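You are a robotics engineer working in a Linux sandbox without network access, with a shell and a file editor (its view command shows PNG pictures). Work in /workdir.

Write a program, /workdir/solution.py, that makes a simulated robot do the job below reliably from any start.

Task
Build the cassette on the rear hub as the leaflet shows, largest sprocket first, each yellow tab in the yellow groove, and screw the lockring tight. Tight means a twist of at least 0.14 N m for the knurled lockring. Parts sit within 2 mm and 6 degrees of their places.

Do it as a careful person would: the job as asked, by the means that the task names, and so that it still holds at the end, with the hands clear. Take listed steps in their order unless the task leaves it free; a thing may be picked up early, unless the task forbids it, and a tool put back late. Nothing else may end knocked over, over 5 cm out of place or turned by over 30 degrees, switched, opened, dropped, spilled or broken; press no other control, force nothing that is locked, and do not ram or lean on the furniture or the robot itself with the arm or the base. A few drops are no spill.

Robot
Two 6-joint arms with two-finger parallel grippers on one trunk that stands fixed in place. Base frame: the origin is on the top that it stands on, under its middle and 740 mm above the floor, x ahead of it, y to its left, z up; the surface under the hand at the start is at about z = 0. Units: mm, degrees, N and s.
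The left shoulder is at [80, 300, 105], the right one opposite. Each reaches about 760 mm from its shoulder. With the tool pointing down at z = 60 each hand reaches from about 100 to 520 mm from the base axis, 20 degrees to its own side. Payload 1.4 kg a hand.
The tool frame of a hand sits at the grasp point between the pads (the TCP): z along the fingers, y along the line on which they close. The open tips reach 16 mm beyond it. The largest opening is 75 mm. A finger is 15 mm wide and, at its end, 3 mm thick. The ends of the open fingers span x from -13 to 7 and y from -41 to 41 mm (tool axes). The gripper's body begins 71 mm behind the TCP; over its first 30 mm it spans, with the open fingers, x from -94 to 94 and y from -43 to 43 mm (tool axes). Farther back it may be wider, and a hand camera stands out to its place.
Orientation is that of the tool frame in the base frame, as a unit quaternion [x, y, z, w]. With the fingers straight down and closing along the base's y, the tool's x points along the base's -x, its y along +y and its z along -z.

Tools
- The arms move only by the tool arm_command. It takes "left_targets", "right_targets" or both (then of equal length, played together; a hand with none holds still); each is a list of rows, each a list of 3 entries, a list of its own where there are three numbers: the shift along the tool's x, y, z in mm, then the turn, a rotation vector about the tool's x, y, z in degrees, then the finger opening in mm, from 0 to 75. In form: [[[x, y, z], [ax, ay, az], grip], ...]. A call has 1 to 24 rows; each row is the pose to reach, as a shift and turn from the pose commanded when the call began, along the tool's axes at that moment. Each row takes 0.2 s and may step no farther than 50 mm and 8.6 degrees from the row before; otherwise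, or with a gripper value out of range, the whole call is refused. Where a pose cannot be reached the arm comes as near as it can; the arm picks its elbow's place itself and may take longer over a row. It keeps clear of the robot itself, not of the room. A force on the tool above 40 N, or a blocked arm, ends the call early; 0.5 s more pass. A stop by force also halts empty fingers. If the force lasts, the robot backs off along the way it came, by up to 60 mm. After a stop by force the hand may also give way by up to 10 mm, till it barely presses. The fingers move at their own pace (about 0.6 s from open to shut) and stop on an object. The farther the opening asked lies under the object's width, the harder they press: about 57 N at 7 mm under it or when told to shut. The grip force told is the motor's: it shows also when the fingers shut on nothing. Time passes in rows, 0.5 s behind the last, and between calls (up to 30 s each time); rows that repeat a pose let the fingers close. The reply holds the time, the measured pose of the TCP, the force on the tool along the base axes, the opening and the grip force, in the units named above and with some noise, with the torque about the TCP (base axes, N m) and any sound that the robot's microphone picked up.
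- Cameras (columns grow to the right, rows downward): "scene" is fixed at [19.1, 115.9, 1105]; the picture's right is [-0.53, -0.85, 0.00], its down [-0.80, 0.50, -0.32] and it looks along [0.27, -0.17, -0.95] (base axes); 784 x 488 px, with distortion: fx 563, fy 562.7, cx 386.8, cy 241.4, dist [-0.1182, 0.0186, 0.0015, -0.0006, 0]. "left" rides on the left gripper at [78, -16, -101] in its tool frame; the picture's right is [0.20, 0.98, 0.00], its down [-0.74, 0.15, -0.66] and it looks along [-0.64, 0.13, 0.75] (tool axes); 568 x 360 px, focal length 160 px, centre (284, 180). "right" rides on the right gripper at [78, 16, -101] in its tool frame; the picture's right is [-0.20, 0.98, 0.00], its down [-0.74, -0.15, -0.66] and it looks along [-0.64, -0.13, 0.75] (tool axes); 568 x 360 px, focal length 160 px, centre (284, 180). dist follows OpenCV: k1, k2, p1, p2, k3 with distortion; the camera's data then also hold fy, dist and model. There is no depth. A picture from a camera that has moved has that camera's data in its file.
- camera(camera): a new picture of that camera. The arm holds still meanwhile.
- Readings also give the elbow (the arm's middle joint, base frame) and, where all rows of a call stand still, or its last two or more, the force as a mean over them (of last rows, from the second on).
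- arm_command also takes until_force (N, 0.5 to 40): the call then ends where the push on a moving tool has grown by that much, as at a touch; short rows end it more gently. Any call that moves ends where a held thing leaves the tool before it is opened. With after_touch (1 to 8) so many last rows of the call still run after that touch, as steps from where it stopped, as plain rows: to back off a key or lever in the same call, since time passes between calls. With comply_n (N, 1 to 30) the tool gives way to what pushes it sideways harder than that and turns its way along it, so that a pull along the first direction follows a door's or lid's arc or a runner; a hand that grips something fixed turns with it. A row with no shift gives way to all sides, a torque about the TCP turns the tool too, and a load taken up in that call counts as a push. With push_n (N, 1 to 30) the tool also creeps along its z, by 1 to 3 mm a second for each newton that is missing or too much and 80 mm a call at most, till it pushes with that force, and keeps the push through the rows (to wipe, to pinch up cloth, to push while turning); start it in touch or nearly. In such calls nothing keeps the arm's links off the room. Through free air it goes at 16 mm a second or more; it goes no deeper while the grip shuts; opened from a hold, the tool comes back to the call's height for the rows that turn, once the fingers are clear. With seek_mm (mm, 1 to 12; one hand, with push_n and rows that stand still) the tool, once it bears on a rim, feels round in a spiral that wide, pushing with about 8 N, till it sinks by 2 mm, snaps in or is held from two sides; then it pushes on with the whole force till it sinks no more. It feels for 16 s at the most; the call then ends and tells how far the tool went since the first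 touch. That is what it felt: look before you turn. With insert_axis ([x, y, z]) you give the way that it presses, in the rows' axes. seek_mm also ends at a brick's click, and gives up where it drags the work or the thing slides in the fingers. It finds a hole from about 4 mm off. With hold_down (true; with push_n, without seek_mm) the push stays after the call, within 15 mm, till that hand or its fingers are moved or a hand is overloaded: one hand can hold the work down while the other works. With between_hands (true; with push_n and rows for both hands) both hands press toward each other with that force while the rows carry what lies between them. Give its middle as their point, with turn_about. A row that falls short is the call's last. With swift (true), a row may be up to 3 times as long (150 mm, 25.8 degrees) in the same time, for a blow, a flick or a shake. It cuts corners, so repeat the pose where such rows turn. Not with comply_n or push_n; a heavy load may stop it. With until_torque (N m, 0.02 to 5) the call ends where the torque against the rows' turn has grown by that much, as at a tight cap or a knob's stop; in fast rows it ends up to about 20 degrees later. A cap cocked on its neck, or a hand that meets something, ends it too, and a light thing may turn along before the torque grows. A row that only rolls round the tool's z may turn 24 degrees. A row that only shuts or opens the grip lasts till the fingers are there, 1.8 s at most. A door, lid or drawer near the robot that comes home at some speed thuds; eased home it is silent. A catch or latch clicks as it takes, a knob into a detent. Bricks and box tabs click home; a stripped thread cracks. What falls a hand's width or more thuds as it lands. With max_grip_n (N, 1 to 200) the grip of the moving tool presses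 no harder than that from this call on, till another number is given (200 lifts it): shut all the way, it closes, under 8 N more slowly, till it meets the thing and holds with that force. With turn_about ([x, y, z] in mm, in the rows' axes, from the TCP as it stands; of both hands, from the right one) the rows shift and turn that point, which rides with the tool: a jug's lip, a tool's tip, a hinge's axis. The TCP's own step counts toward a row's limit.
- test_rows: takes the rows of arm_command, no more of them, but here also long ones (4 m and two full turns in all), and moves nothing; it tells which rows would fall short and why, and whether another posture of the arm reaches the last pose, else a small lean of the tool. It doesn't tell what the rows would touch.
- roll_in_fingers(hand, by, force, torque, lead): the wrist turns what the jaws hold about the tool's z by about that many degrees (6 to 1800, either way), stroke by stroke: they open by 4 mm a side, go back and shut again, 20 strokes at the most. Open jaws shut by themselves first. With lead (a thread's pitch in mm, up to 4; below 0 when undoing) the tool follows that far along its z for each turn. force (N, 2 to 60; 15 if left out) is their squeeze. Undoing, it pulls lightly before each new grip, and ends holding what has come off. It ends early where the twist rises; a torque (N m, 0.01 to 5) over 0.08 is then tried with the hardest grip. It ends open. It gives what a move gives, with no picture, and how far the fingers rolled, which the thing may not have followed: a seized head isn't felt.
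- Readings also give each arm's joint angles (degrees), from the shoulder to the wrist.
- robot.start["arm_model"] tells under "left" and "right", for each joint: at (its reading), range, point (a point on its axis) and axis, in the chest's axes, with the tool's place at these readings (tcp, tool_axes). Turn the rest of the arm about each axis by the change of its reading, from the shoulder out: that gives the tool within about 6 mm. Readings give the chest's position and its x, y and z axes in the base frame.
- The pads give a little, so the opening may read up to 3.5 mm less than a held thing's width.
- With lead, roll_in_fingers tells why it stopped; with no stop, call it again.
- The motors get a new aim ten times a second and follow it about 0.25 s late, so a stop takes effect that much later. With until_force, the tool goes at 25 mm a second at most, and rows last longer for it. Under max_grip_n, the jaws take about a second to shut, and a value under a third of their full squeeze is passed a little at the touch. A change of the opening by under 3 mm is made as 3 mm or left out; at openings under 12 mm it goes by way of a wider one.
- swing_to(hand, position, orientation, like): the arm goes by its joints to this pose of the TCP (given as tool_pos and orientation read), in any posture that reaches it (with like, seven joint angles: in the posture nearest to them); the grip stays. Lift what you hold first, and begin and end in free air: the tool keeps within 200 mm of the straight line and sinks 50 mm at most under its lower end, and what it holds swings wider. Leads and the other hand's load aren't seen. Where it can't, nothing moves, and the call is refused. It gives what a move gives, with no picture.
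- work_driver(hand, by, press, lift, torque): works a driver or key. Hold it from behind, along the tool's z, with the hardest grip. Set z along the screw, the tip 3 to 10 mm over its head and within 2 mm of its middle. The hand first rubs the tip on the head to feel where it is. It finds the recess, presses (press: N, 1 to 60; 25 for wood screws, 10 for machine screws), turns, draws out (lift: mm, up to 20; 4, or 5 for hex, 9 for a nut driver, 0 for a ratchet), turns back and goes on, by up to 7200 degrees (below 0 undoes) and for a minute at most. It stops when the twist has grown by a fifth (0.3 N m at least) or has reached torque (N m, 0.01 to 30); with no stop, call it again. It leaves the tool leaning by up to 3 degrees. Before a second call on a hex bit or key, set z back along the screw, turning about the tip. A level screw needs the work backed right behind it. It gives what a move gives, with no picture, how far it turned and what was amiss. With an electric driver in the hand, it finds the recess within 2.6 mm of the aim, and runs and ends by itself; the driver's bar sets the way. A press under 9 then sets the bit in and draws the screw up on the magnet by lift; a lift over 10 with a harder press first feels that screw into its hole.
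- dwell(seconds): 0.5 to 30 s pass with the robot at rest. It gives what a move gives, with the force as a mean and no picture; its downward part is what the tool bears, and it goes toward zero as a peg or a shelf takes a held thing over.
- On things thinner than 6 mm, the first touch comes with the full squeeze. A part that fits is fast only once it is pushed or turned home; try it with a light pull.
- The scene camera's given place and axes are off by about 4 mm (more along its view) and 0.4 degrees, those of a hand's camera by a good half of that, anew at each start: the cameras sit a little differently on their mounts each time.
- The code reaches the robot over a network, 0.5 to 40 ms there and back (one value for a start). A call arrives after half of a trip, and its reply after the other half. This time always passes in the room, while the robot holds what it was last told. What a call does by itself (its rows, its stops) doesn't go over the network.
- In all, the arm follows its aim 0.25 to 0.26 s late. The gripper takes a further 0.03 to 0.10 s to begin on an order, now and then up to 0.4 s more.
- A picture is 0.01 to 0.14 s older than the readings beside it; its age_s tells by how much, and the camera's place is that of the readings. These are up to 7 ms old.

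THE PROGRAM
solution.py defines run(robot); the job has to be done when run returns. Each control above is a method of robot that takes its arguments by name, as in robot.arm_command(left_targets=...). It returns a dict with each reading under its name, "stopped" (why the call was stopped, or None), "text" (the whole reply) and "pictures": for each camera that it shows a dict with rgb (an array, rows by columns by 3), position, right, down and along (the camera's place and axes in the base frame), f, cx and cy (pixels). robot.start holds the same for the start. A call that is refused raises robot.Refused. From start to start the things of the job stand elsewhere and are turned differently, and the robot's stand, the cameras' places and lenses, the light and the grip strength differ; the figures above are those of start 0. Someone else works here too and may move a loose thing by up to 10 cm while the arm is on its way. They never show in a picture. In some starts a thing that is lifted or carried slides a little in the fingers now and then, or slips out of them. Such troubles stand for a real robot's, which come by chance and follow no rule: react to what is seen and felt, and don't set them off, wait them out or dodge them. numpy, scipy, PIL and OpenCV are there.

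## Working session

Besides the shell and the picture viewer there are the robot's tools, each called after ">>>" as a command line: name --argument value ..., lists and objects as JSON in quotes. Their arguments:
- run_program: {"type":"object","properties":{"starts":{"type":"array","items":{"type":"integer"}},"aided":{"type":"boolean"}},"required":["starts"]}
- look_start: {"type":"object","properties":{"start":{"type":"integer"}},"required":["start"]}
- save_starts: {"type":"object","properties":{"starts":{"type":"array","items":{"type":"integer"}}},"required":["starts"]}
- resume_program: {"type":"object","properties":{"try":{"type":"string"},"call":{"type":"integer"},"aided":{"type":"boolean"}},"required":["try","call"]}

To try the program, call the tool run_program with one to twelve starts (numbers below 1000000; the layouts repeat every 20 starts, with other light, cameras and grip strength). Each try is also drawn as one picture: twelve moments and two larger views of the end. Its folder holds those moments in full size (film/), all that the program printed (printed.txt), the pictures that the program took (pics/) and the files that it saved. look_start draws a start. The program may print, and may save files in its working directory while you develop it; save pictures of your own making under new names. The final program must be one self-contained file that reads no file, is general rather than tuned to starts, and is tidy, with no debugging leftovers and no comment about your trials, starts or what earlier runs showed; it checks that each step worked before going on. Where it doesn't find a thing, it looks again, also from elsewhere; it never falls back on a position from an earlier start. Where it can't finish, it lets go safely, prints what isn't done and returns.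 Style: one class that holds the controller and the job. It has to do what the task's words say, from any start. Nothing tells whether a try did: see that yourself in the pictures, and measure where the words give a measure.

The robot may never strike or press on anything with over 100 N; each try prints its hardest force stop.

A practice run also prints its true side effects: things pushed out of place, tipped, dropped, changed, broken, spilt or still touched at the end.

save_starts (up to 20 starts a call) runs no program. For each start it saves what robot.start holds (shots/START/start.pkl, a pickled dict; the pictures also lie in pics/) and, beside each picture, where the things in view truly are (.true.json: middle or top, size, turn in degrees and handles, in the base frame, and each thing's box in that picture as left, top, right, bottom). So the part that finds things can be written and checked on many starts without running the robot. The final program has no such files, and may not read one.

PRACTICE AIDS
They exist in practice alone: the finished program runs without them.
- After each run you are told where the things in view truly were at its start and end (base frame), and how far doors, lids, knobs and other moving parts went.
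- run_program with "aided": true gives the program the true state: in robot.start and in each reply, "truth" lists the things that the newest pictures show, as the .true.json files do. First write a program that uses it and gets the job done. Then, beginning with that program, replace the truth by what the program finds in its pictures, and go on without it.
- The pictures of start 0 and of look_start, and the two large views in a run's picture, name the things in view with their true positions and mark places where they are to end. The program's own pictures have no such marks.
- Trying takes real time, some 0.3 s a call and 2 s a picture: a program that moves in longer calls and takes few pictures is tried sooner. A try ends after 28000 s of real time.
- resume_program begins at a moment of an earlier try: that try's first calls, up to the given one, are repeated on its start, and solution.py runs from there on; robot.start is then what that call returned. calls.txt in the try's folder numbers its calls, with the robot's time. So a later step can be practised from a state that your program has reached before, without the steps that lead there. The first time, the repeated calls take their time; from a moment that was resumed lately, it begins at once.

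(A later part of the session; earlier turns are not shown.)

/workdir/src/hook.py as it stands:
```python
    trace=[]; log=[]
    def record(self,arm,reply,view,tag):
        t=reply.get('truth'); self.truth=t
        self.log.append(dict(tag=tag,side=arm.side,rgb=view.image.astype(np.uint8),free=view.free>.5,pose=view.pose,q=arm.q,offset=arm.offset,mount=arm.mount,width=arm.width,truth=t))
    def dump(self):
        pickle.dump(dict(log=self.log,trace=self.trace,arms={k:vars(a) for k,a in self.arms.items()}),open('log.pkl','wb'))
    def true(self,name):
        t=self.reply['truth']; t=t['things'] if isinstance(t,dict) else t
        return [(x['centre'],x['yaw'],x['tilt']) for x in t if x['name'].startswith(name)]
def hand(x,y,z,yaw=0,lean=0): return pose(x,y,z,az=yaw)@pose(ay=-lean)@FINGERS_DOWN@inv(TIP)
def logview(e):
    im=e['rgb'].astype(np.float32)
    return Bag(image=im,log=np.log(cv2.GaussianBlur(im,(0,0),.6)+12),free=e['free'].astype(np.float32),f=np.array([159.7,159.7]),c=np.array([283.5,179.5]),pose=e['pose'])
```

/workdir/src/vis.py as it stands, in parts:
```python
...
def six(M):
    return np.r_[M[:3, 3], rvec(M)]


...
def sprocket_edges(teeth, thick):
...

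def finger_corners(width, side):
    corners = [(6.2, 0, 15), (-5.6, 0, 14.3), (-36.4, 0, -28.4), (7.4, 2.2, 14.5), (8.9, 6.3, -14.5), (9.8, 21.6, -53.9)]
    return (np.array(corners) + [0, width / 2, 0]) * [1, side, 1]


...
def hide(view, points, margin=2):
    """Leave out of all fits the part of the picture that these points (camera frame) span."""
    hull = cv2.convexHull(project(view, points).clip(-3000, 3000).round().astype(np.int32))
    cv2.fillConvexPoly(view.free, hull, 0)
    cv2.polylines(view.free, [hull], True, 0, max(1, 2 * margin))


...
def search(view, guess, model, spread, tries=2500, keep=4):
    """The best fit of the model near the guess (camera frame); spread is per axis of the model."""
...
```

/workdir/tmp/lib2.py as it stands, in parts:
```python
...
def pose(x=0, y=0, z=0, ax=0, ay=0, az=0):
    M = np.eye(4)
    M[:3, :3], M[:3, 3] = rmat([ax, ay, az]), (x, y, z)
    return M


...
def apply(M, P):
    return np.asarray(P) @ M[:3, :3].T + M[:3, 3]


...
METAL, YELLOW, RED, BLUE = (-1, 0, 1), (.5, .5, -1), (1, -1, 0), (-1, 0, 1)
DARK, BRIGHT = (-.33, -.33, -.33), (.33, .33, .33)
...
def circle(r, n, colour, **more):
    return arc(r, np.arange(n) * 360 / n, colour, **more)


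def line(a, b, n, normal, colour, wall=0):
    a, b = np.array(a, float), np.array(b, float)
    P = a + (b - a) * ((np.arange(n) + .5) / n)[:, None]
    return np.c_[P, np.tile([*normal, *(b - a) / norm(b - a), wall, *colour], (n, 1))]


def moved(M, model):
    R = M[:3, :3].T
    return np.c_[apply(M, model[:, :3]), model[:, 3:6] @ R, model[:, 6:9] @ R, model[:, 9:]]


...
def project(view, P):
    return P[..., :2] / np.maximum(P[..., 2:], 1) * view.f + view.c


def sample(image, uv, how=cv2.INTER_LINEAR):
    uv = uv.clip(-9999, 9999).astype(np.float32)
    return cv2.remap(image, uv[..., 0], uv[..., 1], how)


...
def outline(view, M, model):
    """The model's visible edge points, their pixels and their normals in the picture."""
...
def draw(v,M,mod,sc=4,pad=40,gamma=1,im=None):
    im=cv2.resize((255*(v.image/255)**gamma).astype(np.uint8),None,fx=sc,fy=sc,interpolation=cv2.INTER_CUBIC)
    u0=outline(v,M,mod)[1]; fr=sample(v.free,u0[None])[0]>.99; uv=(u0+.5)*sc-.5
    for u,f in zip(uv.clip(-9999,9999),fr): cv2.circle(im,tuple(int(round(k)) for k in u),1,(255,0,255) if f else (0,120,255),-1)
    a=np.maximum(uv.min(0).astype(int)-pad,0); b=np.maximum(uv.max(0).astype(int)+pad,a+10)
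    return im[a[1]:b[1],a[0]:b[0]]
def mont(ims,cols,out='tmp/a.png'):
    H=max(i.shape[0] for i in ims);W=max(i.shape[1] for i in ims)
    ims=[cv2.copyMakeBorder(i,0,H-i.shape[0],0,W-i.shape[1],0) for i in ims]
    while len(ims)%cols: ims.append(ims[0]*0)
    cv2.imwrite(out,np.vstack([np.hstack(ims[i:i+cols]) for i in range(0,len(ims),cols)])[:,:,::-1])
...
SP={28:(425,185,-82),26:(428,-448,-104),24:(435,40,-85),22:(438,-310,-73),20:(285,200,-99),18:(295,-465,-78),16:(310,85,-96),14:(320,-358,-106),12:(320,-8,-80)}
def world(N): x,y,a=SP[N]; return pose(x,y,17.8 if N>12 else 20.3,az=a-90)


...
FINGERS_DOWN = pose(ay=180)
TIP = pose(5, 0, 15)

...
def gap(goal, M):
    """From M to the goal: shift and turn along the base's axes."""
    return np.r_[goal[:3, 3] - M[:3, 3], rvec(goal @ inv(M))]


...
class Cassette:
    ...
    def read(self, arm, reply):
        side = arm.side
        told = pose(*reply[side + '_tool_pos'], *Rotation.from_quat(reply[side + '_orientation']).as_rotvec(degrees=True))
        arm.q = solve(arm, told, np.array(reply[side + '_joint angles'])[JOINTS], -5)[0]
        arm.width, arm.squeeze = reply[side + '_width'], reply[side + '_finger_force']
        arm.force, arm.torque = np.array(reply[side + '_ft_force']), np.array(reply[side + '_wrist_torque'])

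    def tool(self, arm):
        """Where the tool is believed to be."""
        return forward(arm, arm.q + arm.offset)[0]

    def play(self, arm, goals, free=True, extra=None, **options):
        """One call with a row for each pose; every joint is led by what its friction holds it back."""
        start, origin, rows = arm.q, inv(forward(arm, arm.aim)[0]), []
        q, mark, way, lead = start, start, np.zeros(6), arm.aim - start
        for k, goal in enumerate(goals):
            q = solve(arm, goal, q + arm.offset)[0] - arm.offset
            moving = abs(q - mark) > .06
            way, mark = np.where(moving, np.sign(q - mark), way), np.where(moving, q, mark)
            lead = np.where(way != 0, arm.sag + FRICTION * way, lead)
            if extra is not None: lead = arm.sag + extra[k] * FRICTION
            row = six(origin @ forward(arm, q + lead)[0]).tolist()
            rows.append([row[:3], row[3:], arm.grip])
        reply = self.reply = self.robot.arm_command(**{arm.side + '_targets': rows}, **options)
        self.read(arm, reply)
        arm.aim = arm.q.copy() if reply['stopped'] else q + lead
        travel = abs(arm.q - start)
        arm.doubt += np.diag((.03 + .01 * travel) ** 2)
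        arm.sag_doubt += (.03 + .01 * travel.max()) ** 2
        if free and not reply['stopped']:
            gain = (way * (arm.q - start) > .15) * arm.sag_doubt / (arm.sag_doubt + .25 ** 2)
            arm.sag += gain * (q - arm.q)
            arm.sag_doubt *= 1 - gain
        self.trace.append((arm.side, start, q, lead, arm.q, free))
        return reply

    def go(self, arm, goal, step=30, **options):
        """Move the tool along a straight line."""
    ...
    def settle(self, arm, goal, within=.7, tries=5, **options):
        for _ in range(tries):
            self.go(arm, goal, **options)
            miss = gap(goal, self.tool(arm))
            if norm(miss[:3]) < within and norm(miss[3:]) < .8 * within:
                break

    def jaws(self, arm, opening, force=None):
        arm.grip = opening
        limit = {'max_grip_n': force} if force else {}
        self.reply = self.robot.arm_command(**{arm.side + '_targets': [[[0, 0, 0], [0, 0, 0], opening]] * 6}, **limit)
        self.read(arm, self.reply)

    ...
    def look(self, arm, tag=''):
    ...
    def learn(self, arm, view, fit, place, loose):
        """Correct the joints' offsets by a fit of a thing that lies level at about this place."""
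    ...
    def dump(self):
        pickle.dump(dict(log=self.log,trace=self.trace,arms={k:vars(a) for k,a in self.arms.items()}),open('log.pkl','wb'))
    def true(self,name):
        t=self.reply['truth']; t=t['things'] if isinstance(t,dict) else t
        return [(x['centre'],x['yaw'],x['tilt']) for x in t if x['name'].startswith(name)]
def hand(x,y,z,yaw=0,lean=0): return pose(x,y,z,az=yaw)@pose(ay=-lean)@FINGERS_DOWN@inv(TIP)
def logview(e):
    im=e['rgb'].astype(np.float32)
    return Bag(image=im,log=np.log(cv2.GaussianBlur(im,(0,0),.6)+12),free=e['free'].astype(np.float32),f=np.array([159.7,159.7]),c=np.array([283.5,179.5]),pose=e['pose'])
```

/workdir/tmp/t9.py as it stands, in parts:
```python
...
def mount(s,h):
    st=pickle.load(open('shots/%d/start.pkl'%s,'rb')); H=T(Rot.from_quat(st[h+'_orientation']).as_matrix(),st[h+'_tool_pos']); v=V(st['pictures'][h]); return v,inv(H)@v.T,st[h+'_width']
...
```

View /workdir/tmp/a.png

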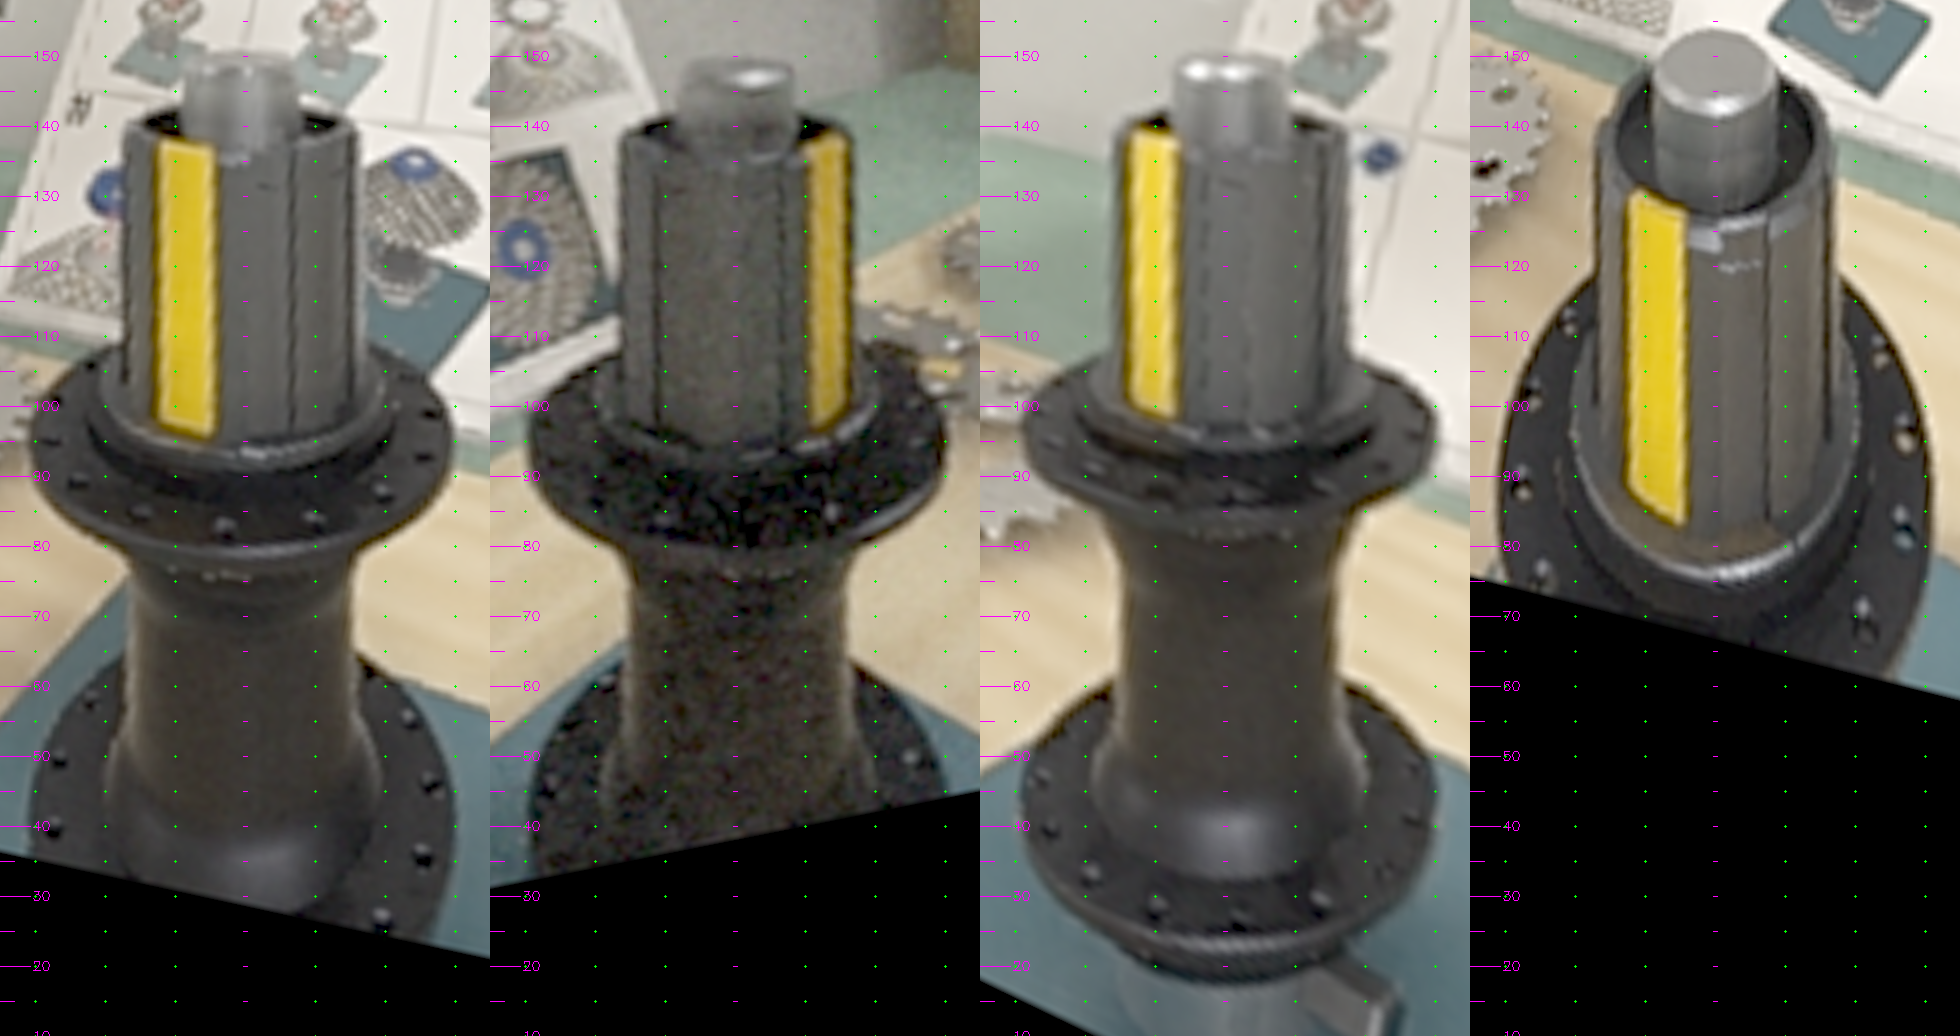

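```bash
cd /workdir; cat > tmp/t16.py <<'E'
import sys; sys.path.insert(0,'tmp')
from lib2 import *
from scipy.optimize import least_squares
L=pickle.load(open('runs/008_start0/log.pkl','rb')); cams=pickle.load(open('tmp/cams8.pkl','rb'))
names='x y yaw a zp wp rf z1 z2 wf gr gw gtop gbot ri zi'.split()
p=np.array([0,0,0,60,19,9,29,100,52,2.5,16.5,4,140,104,14.8,140.])
def model(p):
    x,y,yaw,a,zp,wp,rf,z1,z2,wf,gr,gw,gtop,gbot,ri,zi=p
    rows=[moved(pose(az=k),line((a,-a+4,zp),(a,a-4,zp),24,(1,0,0),BLUE,wall=wp)) for k in (0,90,180,270)]
    rows+=[circle(rf,36,DARK,z=z1,wall=wf),circle(rf,36,DARK,z=z2,wall=wf)]
    rows+=[line((gr,s*gw,gbot+1),(gr,s*gw,gtop-1),12,(0,s,0),YELLOW) for s in (-1,1)]
    rows+=[line((gr,-gw+1,z),(gr,gw-1,z),4,(0,0,s),YELLOW) for s,z in ((1,gtop),(-1,gbot))]
    rows+=[circle(ri,24,DARK,z=zi)]
    return moved(pose(x,y,az=yaw),np.vstack(rows))
W=pose(350,-130,0,az=180)
def visible(M,mod):
    cam=inv(M)[:3,3]; P=mod[:,:3]; ok=np.ones(len(P),bool)
    for r,z in [(8.5,149),(8.5,143)]+[(16.5,z) for z in range(104,141,4)]+[(29,99),(29,51)]+[(15.5,z) for z in range(20,100,4)]:
        t=(z-P[:,2])/(cam[2]-P[:,2]); Q=P[:,:2]+t[:,None]*(cam[:2]-P[:,:2]); ok&=~((P[:,2]<z-3)&(norm(Q,axis=1)<r+1.5)&~((mod[:,10]==.5)))
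    return ok
def targets(v,M,mod,r):
    P,uv,n=outline(v,M,mod); s=np.arange(-r-1,r+1.01,.25); q=uv[:,None]+s[None,:,None]*n[:,None]
    tone=(sample(v.log,q)*mod[:,None,10:]).sum(2); col=sample(v.image,q,cv2.INTER_CUBIC); con=tone[:,:-8]-tone[:,8:]; sl=norm(col[:,2:-6]-col[:,6:-2],axis=2); s=s[4:-4]
    g=con.clip(0,.3)*np.sqrt(sl); k=g.argmax(1)
    w=np.maximum(g-.6*g.max(1)[:,None],0)*(abs(s-s[k][:,None])<1.3)+1e-9; d=(w*s).sum(1)/w.sum(1)
    return uv+d[:,None]*n,n,(con.max(1)/.2).clip(0,1)**2*(k>0)*(k<len(s)-1)*(sample(v.free,q).min(1)>.99)*visible(M,mod)
ids=[0,1,2,3,4,6,7,17,18,19,20,21]; vs=[logview(L['log'][i]) for i in ids]; M0=[inv(cams[i])@W for i in ids]; d=np.zeros((len(ids),6))
for it in range(5):
    tg=[targets(v,M@pose(*di),model(p),3 if it<2 else 1.5) for v,M,di in zip(vs,M0,d)]; p0=p.copy()
    def res(x):
        m=model(x[:16]); r=[(x[:16]-p0)/3,(x[16:].reshape(-1,6)/[.3,.3,.3,.08,.08,.08]).ravel()]
        for v,M,di,(u,n,w) in zip(vs,M0,x[16:].reshape(-1,6),tg): r.append(((outline(v,M@pose(*di),m)[1]-u)*n).sum(1)*w/.5)
        return np.concatenate(r)
    R=least_squares(res,np.r_[p,d.ravel()],loss='cauchy',max_nfev=6); p=R.x[:16]; d=R.x[16:].reshape(-1,6); print(dict(zip(names,p.round(2).tolist())))
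print(d)
m=model(p); mont([draw(vs[k],M0[k]@pose(*d[k]),m[visible(M0[k],m)],4,20,.6)[:620,:640] for k in (0,1,3,5,7,8)],3)
E
python tmp/t16.py
```

```text
{'x': 0.13, 'y': 0.14, 'yaw': -0.15, 'a': 59.68, 'zp': 19.51, 'wp': 9.05, 'rf': 29.56, 'z1': 99.02, 'z2': 49.43, 'wf': 1.25, 'gr': 15.7, 'gw': 3.95, 'gtop': 143.36, 'gbot': 103.9, 'ri': 15.13, 'zi': 140.85}
{'x': -0.09, 'y': 0.21, 'yaw': -0.06, 'a': 59.69, 'zp': 19.57, 'wp': 9.14, 'rf': 29.56, 'z1': 99.19, 'z2': 47.54, 'wf': 1.44, 'gr': 15.79, 'gw': 3.9, 'gtop': 142.04, 'gbot': 104.02, 'ri': 15.07, 'zi': 140.73}
{'x': -0.01, 'y': 0.13, 'yaw': -0.08, 'a': 59.7, 'zp': 19.53, 'wp': 8.92, 'rf': 29.52, 'z1': 99.29, 'z2': 46.84, 'wf': 2.03, 'gr': 15.78, 'gw': 3.9, 'gtop': 141.97, 'gbot': 104.13, 'ri': 14.89, 'zi': 140.7}
{'x': -0.02, 'y': 0.13, 'yaw': -0.08, 'a': 59.72, 'zp': 19.52, 'wp': 8.93, 'rf': 29.48, 'z1': 99.36, 'z2': 46.65, 'wf': 2.19, 'gr': 15.78, 'gw': 3.91, 'gtop': 141.98, 'gbot': 104.11, 'ri': 14.86, 'zi': 140.7}
{'x': -0.05, 'y': 0.08, 'yaw': -0.08, 'a': 59.74, 'zp': 19.55, 'wp': 8.7, 'rf': 29.48, 'z1': 99.43, 'z2': 46.7, 'wf': 2.22, 'gr': 15.79, 'gw': 3.91, 'gtop': 142.03, 'gbot': 104.17, 'ri': 14.84, 'zi': 140.74}
[[-0.16 -0.13 -0.26  0.27  0.04  0.01]
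 [ 0.26  0.12  0.05  0.05  0.01  0.01]
 [ 0.45  0.15  0.32 -0.01  0.04  0.01]
 [ 0.66 -0.09  0.25  0.08  0.02 -0.03]
 [-0.1   0.66  0.04 -0.03 -0.05 -0.02]
 [-0.08 -0.16 -0.32 -0.04  0.01 -0.01]
 [ 1.55  2.03  0.34  0.02  0.05  0.26]
 [-0.01 -0.07 -0.42 -0.06 -0.04  0.01]
 [-0.09  0.12  0.15 -0.01  0.01 -0.  ]
 [ 0.6   0.11 -0.56  0.21 -0.    0.01]
 [-0.04 -0.17  0.06  0.02  0.01  0.01]
 [-0.27 -0.07 -0.21  0.01 -0.03 -0.03]]
```

View /workdir/tmp/a.png

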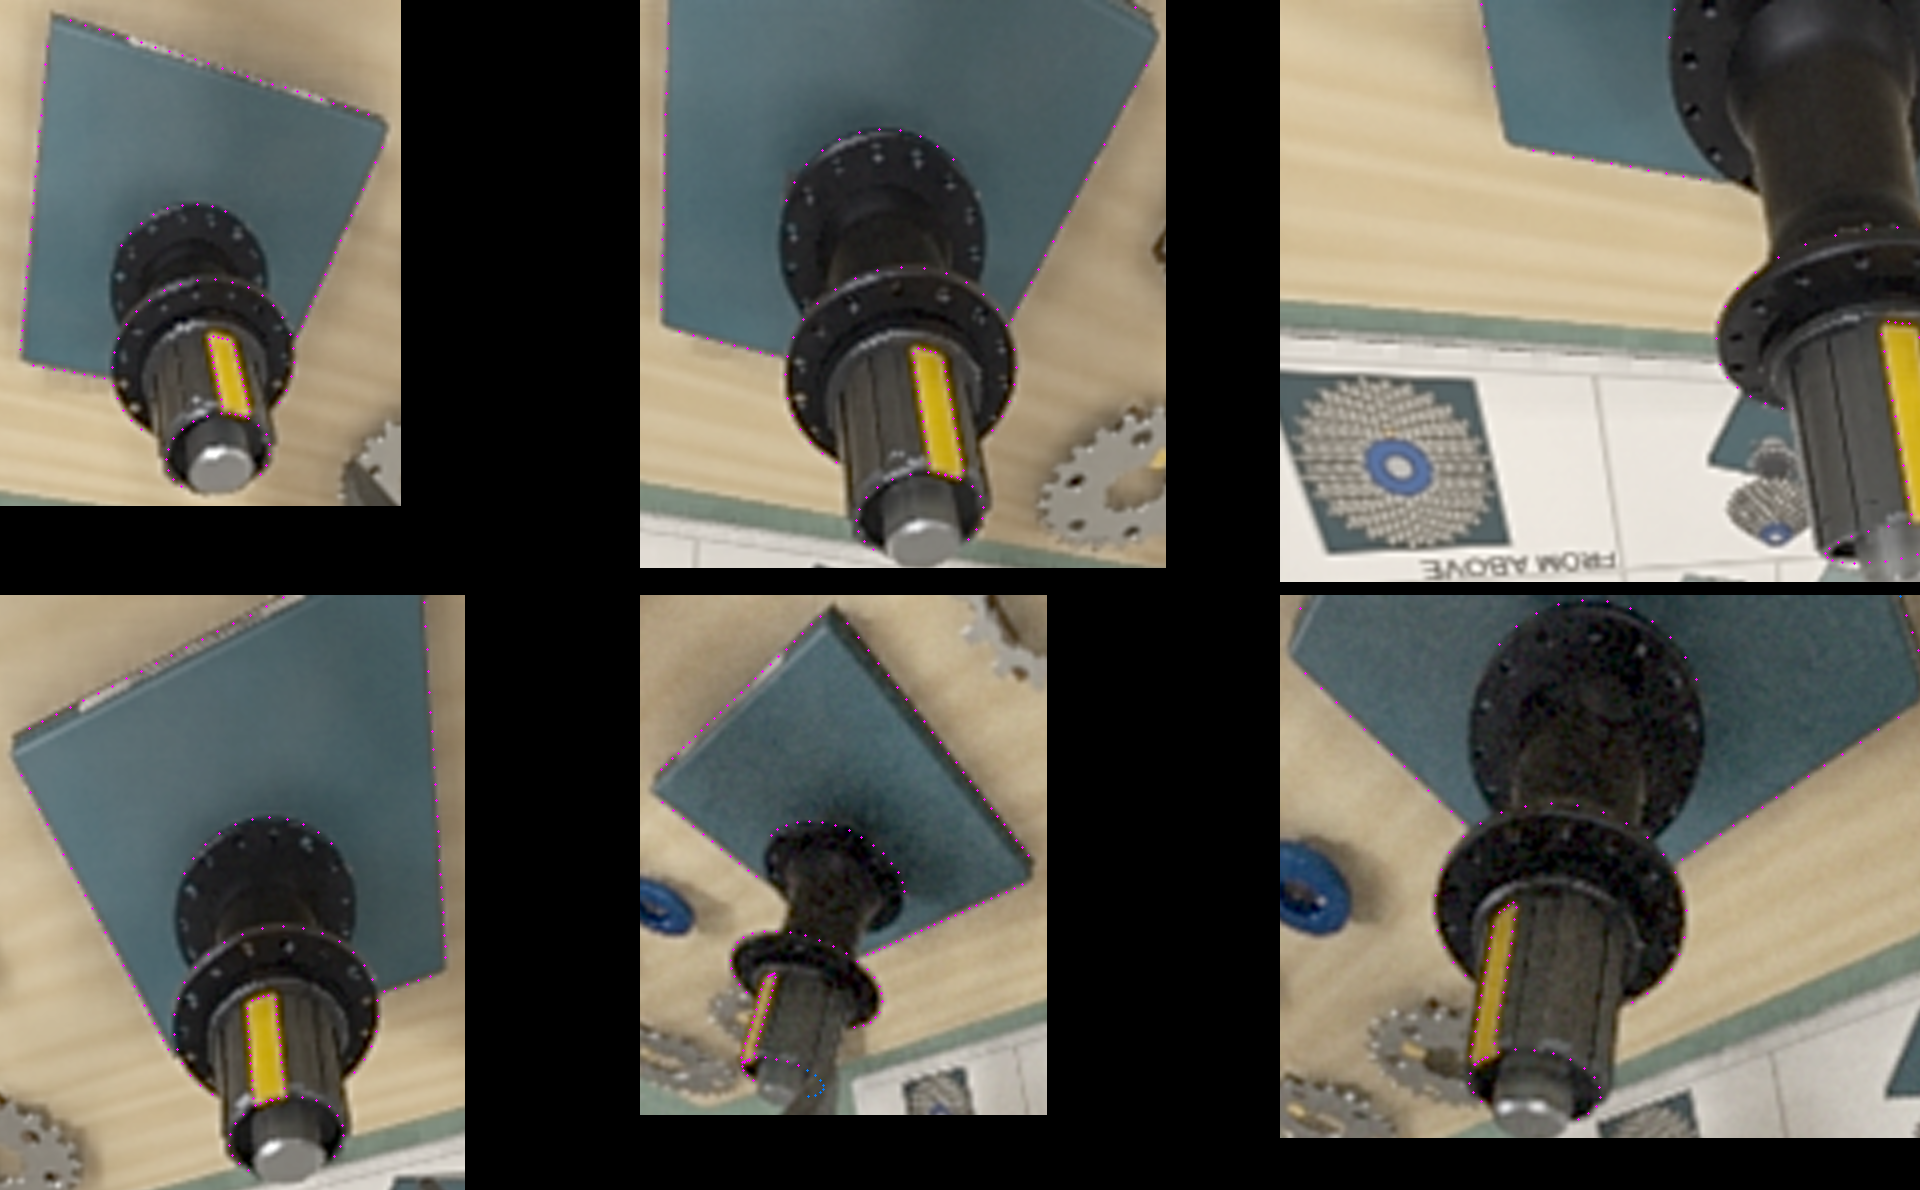

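```bash
cd /workdir
cat > tmp/t17.py <<'E'
import sys; sys.path.insert(0,'tmp')
from lib2 import *
L=pickle.load(open('runs/008_start0/log.pkl','rb')); cams=pickle.load(open('tmp/cams8.pkl','rb'))
ims=[]
for i,(x,y) in [(12,SP[28][:2]),(13,SP[28][:2]),(10,SP[26][:2]),(16,SP[24][:2]),(8,SP[22][:2]),(7,SP[22][:2]),(14,SP[20][:2]),(9,SP[18][:2]),(15,SP[16][:2]),(11,SP[14][:2]),(17,SP[12][:2]),(6,(226,-206))]:
    v=logview(L['log'][i]); g=np.arange(70,-70,-1/3); Y,X=np.meshgrid(g,g); P=np.dstack([X+x,Y+y,0*X+16])
    im=(255*(sample(v.image,project(v,apply(inv(cams[i]),P)),cv2.INTER_CUBIC).clip(0,255)/255)**.6).astype(np.uint8)
    for a in range(30,420,30):
        for b in range(30,420,30): cv2.circle(im,(a,b),1,(255,0,255) if 210 in (a,b) else (0,255,0),-1)
    ims.append(im)
mont(ims,4)
E
python tmp/t17.py
```

```text
(no output)
```

View /workdir/tmp/a.png

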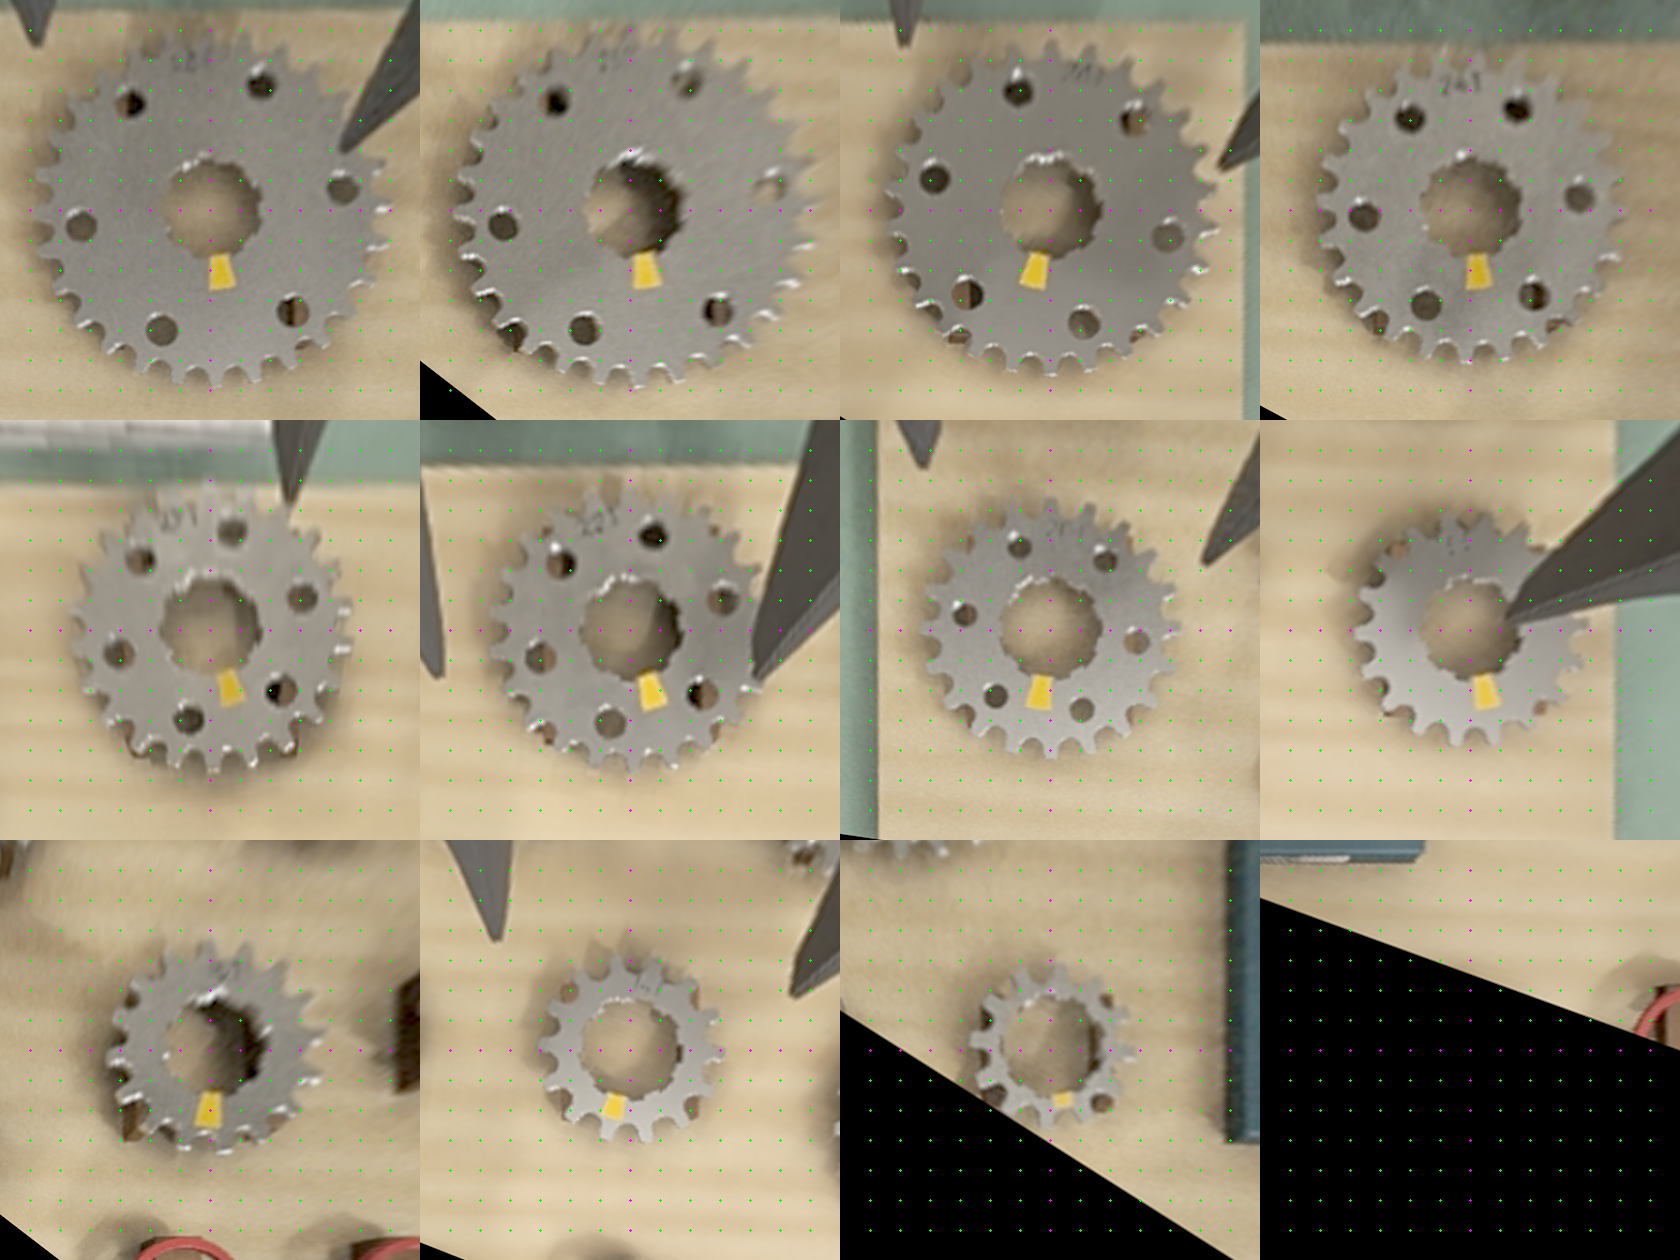

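```bash
cd /workdir; python - <<'E'
s=open('src/vis.py').read()
s=s.replace('''def finger_corners(''','''def hub_edges(eye):
    """The hub's edges that can be seen from eye; the origin is the top of the splines, x points to the groove."""
    side = line((59.75, -56, -121.3), (59.75, 56, -121.3), 24, (1, 0, 0), BLUE, wall=8.7)
    rows = [moved(pose(az=a), side) for a in (90, 180, 270)] + [side[[0, 1, 2, -3, -2, -1]]]
    rows = np.vstack(rows + [circle(29.5, 36, DARK, z=z, wall=2.2) for z in (-41.4, -94.1)])
    for r, z in [(17, z) for z in range(-120, 8, 4)] + [(29.5, -42), (29.5, -95)]:
        t = ((z - rows[:, 2]) / (eye[2] - rows[:, 2]))[:, None]
        rows = rows[(rows[:, 2] > z - 3) | (norm(rows[:, :2] * (1 - t) + t * eye[:2], axis=1) > r + 2)]
    groove = [line((15.8, 3.9 * s, -35), (15.8, 3.9 * s, -1), 12, (0, s, 0), YELLOW) for s in (-1, 1)]
    ends = [line((r, -2.8, z), (r, 2.8, z), 4, (0, 0, s), YELLOW) for r, z, s in ((15, .3, 1), (15.8, -36.6, -1))]
    return np.vstack([rows, *groove, *ends])


def finger_corners(''')
open('src/vis.py','w').write(s)
s=open('src/arm.py').read()
s=s.replace("(.03 + .01 * travel) ** 2)\n        arm.sag_doubt","(.04 + .04 * travel) ** 2)\n        arm.sag_doubt").replace("TIP = pose(5, 0, 15)","TIP = pose(6.8, 0, 15)")
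open('src/arm.py','w').write(s)
E
cat > src/xlib.py <<'E'
MOD={N:sprocket_edges(N,4.3 if N==12 else 1.8) for N in SP}
HUB=pose(350,-130,140.8,az=180)
def rim(N): return 6.35/np.sin(np.pi/N)+2.3
def see(c,a,N,W,wide=True,loose=(.3,.3),tag=''):
    v=c.look(a,tag or 'see%d'%N); f=search(v,inv(v.pose)@W,MOD[N],(8,8,5,1.5,1.5,2) if wide else (2,2,2,.5,.5,1),tries=6000)
    W2=c.learn(a,v,f,W,loose); print('see',N,round(f.score,2),round(f.rms,2),gap(W2,W)); return W2
def grip_pose(yaw,lean,r,side,depth,t=1.8):
    h=depth+t/2; L=np.radians(max(lean,1)); mid=.5*(min(h/np.tan(L),12*np.cos(L)+max(0,h-12*np.sin(L))*.6)-h*np.tan(L))
    return pose(az=yaw-180)@hand(-mid,side*r,-t-depth,0,lean)
def inhand(c,a,v,N,G,wide=True):
    f=search(v,inv(a.mount)@inv(G),MOD[N],(2,2,1.5,2,2,2) if wide else (.5,.5,.5,.7,.7,.7)); G2=inv(a.mount@f.M); print('inhand',round(f.score,2),round(f.rms,2),six(G@inv(G2))); return G2,f
def seehub(c,a,v,held=None,wide=True):
    if held: hide(v,apply(held[1],circle(rim(held[0])+1,24,DARK)[:,:3]))
    M=inv(v.pose)@HUB; f=search(v,M,hub_edges(inv(M)[:3,3]),(6,6,5,1,1,1.5) if wide else (1.5,1.5,1.5,.4,.4,.4),tries=5000)
    print('hub',round(f.score,2),round(f.rms,2),gap(v.pose@f.M,HUB),np.sqrt(np.diag(f.cov))); c.learn(a,v,f,HUB,(.1,.1)); return f
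def pick(c,a,N,yaw,lean,side,depth=3,force=20):
    W=world(N); r=(rim(N)+15)/2; G=grip_pose(yaw,lean,r,side,depth)
    a.grip=rim(N)-15+13
    c.go(a,pose(z=45)@W@G); W=see(c,a,N,W)
    c.settle(a,pose(z=12)@W@G,1.5,2); W=see(c,a,N,W,False)
    c.settle(a,W@G,1,4,step=4); print('at',six(inv(W)@c.tool(a)@inv(G)))
    c.jaws(a,0,force); c.jaws(a,0); print('width',a.width,a.squeeze,rim(N)-16)
    G,f=inhand(c,a,c.look(a,'gripped'),N,inv(W)@c.tool(a))
    c.go(a,pose(z=30)@c.tool(a),step=6); G,f=inhand(c,a,c.look(a,'lifted'),N,G); print('tip in part',apply(pose(az=180-yaw)@G@TIP,[0,0,0]))
    return G
E
cat > src/x2.py <<'E'
def run(robot):
    c=Cassette(robot)
    try: test(c)
    finally: c.dump()
def test(c):
    a=c.arms['right']; N=22
    G=pick(c,a,N,20,25,-1)
    P=c.tool(a)@inv(G); c.go(a,pose(370,-270,175,az=180)@G)
    c.go(a,pose(z=35)@HUB@G); v=c.look(a,'above'); G,f=inhand(c,a,v,N,G); seehub(c,a,v,(N,f.M))
    for z in (20,14):
        c.settle(a,pose(z=z)@HUB@G,1,3); v=c.look(a,'above'); G,f=inhand(c,a,v,N,G,False); seehub(c,a,v,(N,f.M),False); print('rel',six(inv(HUB)@c.tool(a)@inv(G)))
    for k in range(3):
        c.settle(a,pose(z=7)@HUB@G,.7,5,step=3); v=c.look(a,'low'); G,f=inhand(c,a,v,N,G,False); seehub(c,a,v,(N,f.M),False); rel=six(inv(HUB)@c.tool(a)@inv(G)); print('rel',rel)
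        if norm(rel[:2])<.7: break
    c.jaws(a,a.width+4); c.look(a,'open'); print(a.width,c.true('twenty two'))
    c.go(a,pose(z=30)@c.tool(a),step=5); c.look(a,'up'); print(c.true('twenty two'))
E
cat > mk.sh <<'E'
cd /workdir; cat src/vis.py src/dbg.py src/arm.py src/hook.py src/xlib.py > tmp/lib2.py; cat tmp/lib2.py src/$1.py > solution.py
E
sh mk.sh x2; python -c "import solution"
```

```text
(no output)
```

>>> run_program --starts '[0]' --aided true

```text
start 0: the program ran to its end; ended at 39 s after 44 calls; force stops 0; side effects: none; picture: runs/009_start0/film.png
truly, at the start (base frame, mm): twenty eight tooth sprocket middle [425.0, 185.0, 17.0], turned -82.0 degrees; cassette spacer middle [226.0, 94.0, 17.0], turned -90.0 degrees; twenty six tooth sprocket middle [428.0, -448.0, 17.0], turned -104.0 degrees; cassette spacer middle [226.0, 19.0, 17.0], turned -90.0 degrees; twenty four tooth sprocket middle [435.0, 40.0, 17.0], turned -85.0 degrees; cassette spacer middle [226.0, -56.0, 17.0], turned -90.0 degrees; twenty two tooth sprocket middle [438.0, -310.0, 17.0], turned -73.0 degrees; cassette spacer middle [226.0, -131.0, 17.0], turned -90.0 degrees; twenty tooth sprocket middle [285.0, 200.0, 17.0], turned -99.0 degrees; cassette spacer middle [226.0, -206.0, 17.0], turned -90.0 degrees; eighteen tooth sprocket middle [295.0, -465.0, 17.0], turned -78.0 degrees; cassette spacer middle [226.0, -281.0, 17.0], turned -90.0 degrees; sixteen tooth sprocket middle [310.0, 85.0, 17.0], turned -96.0 degrees; cassette spacer middle [226.0, -356.0, 17.0], turned -90.0 degrees; fourteen tooth sprocket middle [320.0, -358.0, 17.0], turned -106.0 degrees; twelve tooth sprocket middle [320.0, -8.0, 18.0], turned -80.0 degrees
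truly, at the end (base frame, mm): twenty eight tooth sprocket middle [425.0, 185.0, 17.0], turned -82.0 degrees; cassette spacer middle [226.0, 94.0, 17.0], turned -90.0 degrees; twenty six tooth sprocket middle [428.0, -448.0, 17.0], turned -104.0 degrees; cassette spacer middle [226.0, 19.0, 17.0], turned -90.0 degrees; twenty four tooth sprocket middle [435.0, 40.0, 17.0], turned -85.0 degrees; cassette spacer middle [226.0, -56.0, 17.0], turned -90.0 degrees; twenty two tooth sprocket middle [436.0, -312.0, 17.0], turned -69.0 degrees; cassette spacer middle [226.0, -131.0, 17.0], turned -90.0 degrees; twenty tooth sprocket middle [285.0, 200.0, 17.0], turned -99.0 degrees; cassette spacer middle [226.0, -206.0, 17.0], turned -90.0 degrees; cassette spacer middle [226.0, -281.0, 17.0], turned -90.0 degrees; sixteen tooth sprocket middle [310.0, 85.0, 17.0], turned -96.0 degrees; cassette spacer middle [226.0, -356.0, 17.0], turned -90.0 degrees; fourteen tooth sprocket middle [320.0, -358.0, 17.0], turned -106.0 degrees; twelve tooth sprocket middle [320.0, -8.0, 18.0], turned -80.0 degrees; knurled lockring middle [329.0, -265.0, 15.0], turned 87.0 degrees
see 22 0.84 0.21 [-0.07  0.07  0.07 -0.07 -0.28 -0.21]
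see 22 0.73 0.24 [ 0.04  0.03 -0.02 -0.02  0.08 -0.05]
at [-1.17  2.24 -0.15  0.26  0.42 -0.09]
width 30.0 16.7 30.919381064159907
inhand 0.69 0.25 [-1.49  1.74 -0.66  0.15  0.07 -0.78]
inhand 0.08 0.25 [-0.16  1.97  2.24 -3.94  0.39 -4.58]
tip in part [  0.64 -29.21  -5.69]
inhand 0.14 0.33 [ 3.48 -5.02 -1.33 -0.86  3.87 -0.63]
hub 0.92 0.18 [-0.68 10.    4.29  0.03 -0.01 -0.01] [0.71 0.62 1.03 0.19 0.23 0.32]
inhand 0.05 0.35 [-0.99 -0.96  1.61  0.14 -0.23 -0.39]
hub 0.98 0.19 [ 0.7   0.43 -1.17 -0.24  0.26 -0.01] [0.61 0.53 0.9  0.18 0.2  0.21]
rel [-0.19 -1.52 22.15  0.18 -0.17 -0.2 ]
inhand 0.0 0.38 [ 1.16  0.09 -1.05  0.57  0.45  1.67]
hub 0.99 0.2 [ 0.02  0.88 -0.12 -0.17  0.16  0.14] [0.74 0.63 1.04 0.2  0.22 0.22]
rel [ 0.3  -0.43 10.63  0.65  0.13  2.22]
inhand 0.03 0.3 [ 1.1  -1.05  0.01  0.16 -0.73 -0.  ]
hub 0.96 0.19 [ 0.19  0.01 -0.48 -0.19  0.07 -0.16] [0.76 0.62 1.01 0.2  0.23 0.22]
rel [ 1.65 -2.46  6.15  0.17 -0.66 -0.  ]
inhand 0.03 0.26 [ 1.06 -0.15 -0.02 -1.66  0.21  0.25]
hub 0.97 0.17 [ 0.93 -1.58 -0.26 -0.17  0.11 -0.42] [0.75 0.62 0.99 0.2  0.22 0.22]
rel [ 1.8  -0.69  4.56 -1.42 -0.14  0.16]
inhand 0.03 0.35 [ 0.88 -0.68 -0.18 -0.13 -1.38 -1.18]
hub 0.97 0.16 [-0.72  1.58  0.58  0.02 -0.01  0.35] [0.73 0.62 1.   0.2  0.22 0.22]
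rel [ 0.49  0.58  6.59  0.12 -1.22 -1.05]
4.2 [([436.0, -312.0, 17.0], -69.0, 0)]
[([436.0, -312.0, 17.0], -69.0, 0)]
```

```bash
cd /workdir; cat > tmp/s.py <<'E'
import sys; sys.path.insert(0,'tmp')
from lib2 import *
import glob
# usage: s.py run idx,idx,.. [scale] [box] [cols]
L=pickle.load(open(glob.glob('runs/%03d_*/log.pkl'%int(sys.argv[1]))[0],'rb'))['log']
ids=range(len(L)) if sys.argv[2]=='all' else range(*map(int,sys.argv[2].split(':'))) if ':' in sys.argv[2] else [int(i) for i in sys.argv[2].split(',')]
sc=float(sys.argv[3]) if len(sys.argv)>3 else 2; b=[int(x) for x in (sys.argv[4] if len(sys.argv)>4 else '170,50,400,240').split(',')]
ims=[]
for i in ids:
    im=cv2.resize(L[i]['rgb'][b[1]:b[3],b[0]:b[2]],None,fx=sc,fy=sc,interpolation=cv2.INTER_CUBIC); im=(255*(im/255)**.75).astype(np.uint8); cv2.putText(im,'%d %s'%(i,L[i]['tag']),(3,14),0,.5,(255,0,255),1); ims.append(im)
mont(ims,int(sys.argv[5]) if len(sys.argv)>5 else 4)
E
python tmp/s.py 9 0,1,2,3 4 190,70,380,230 2
```

```text
(no output)
```

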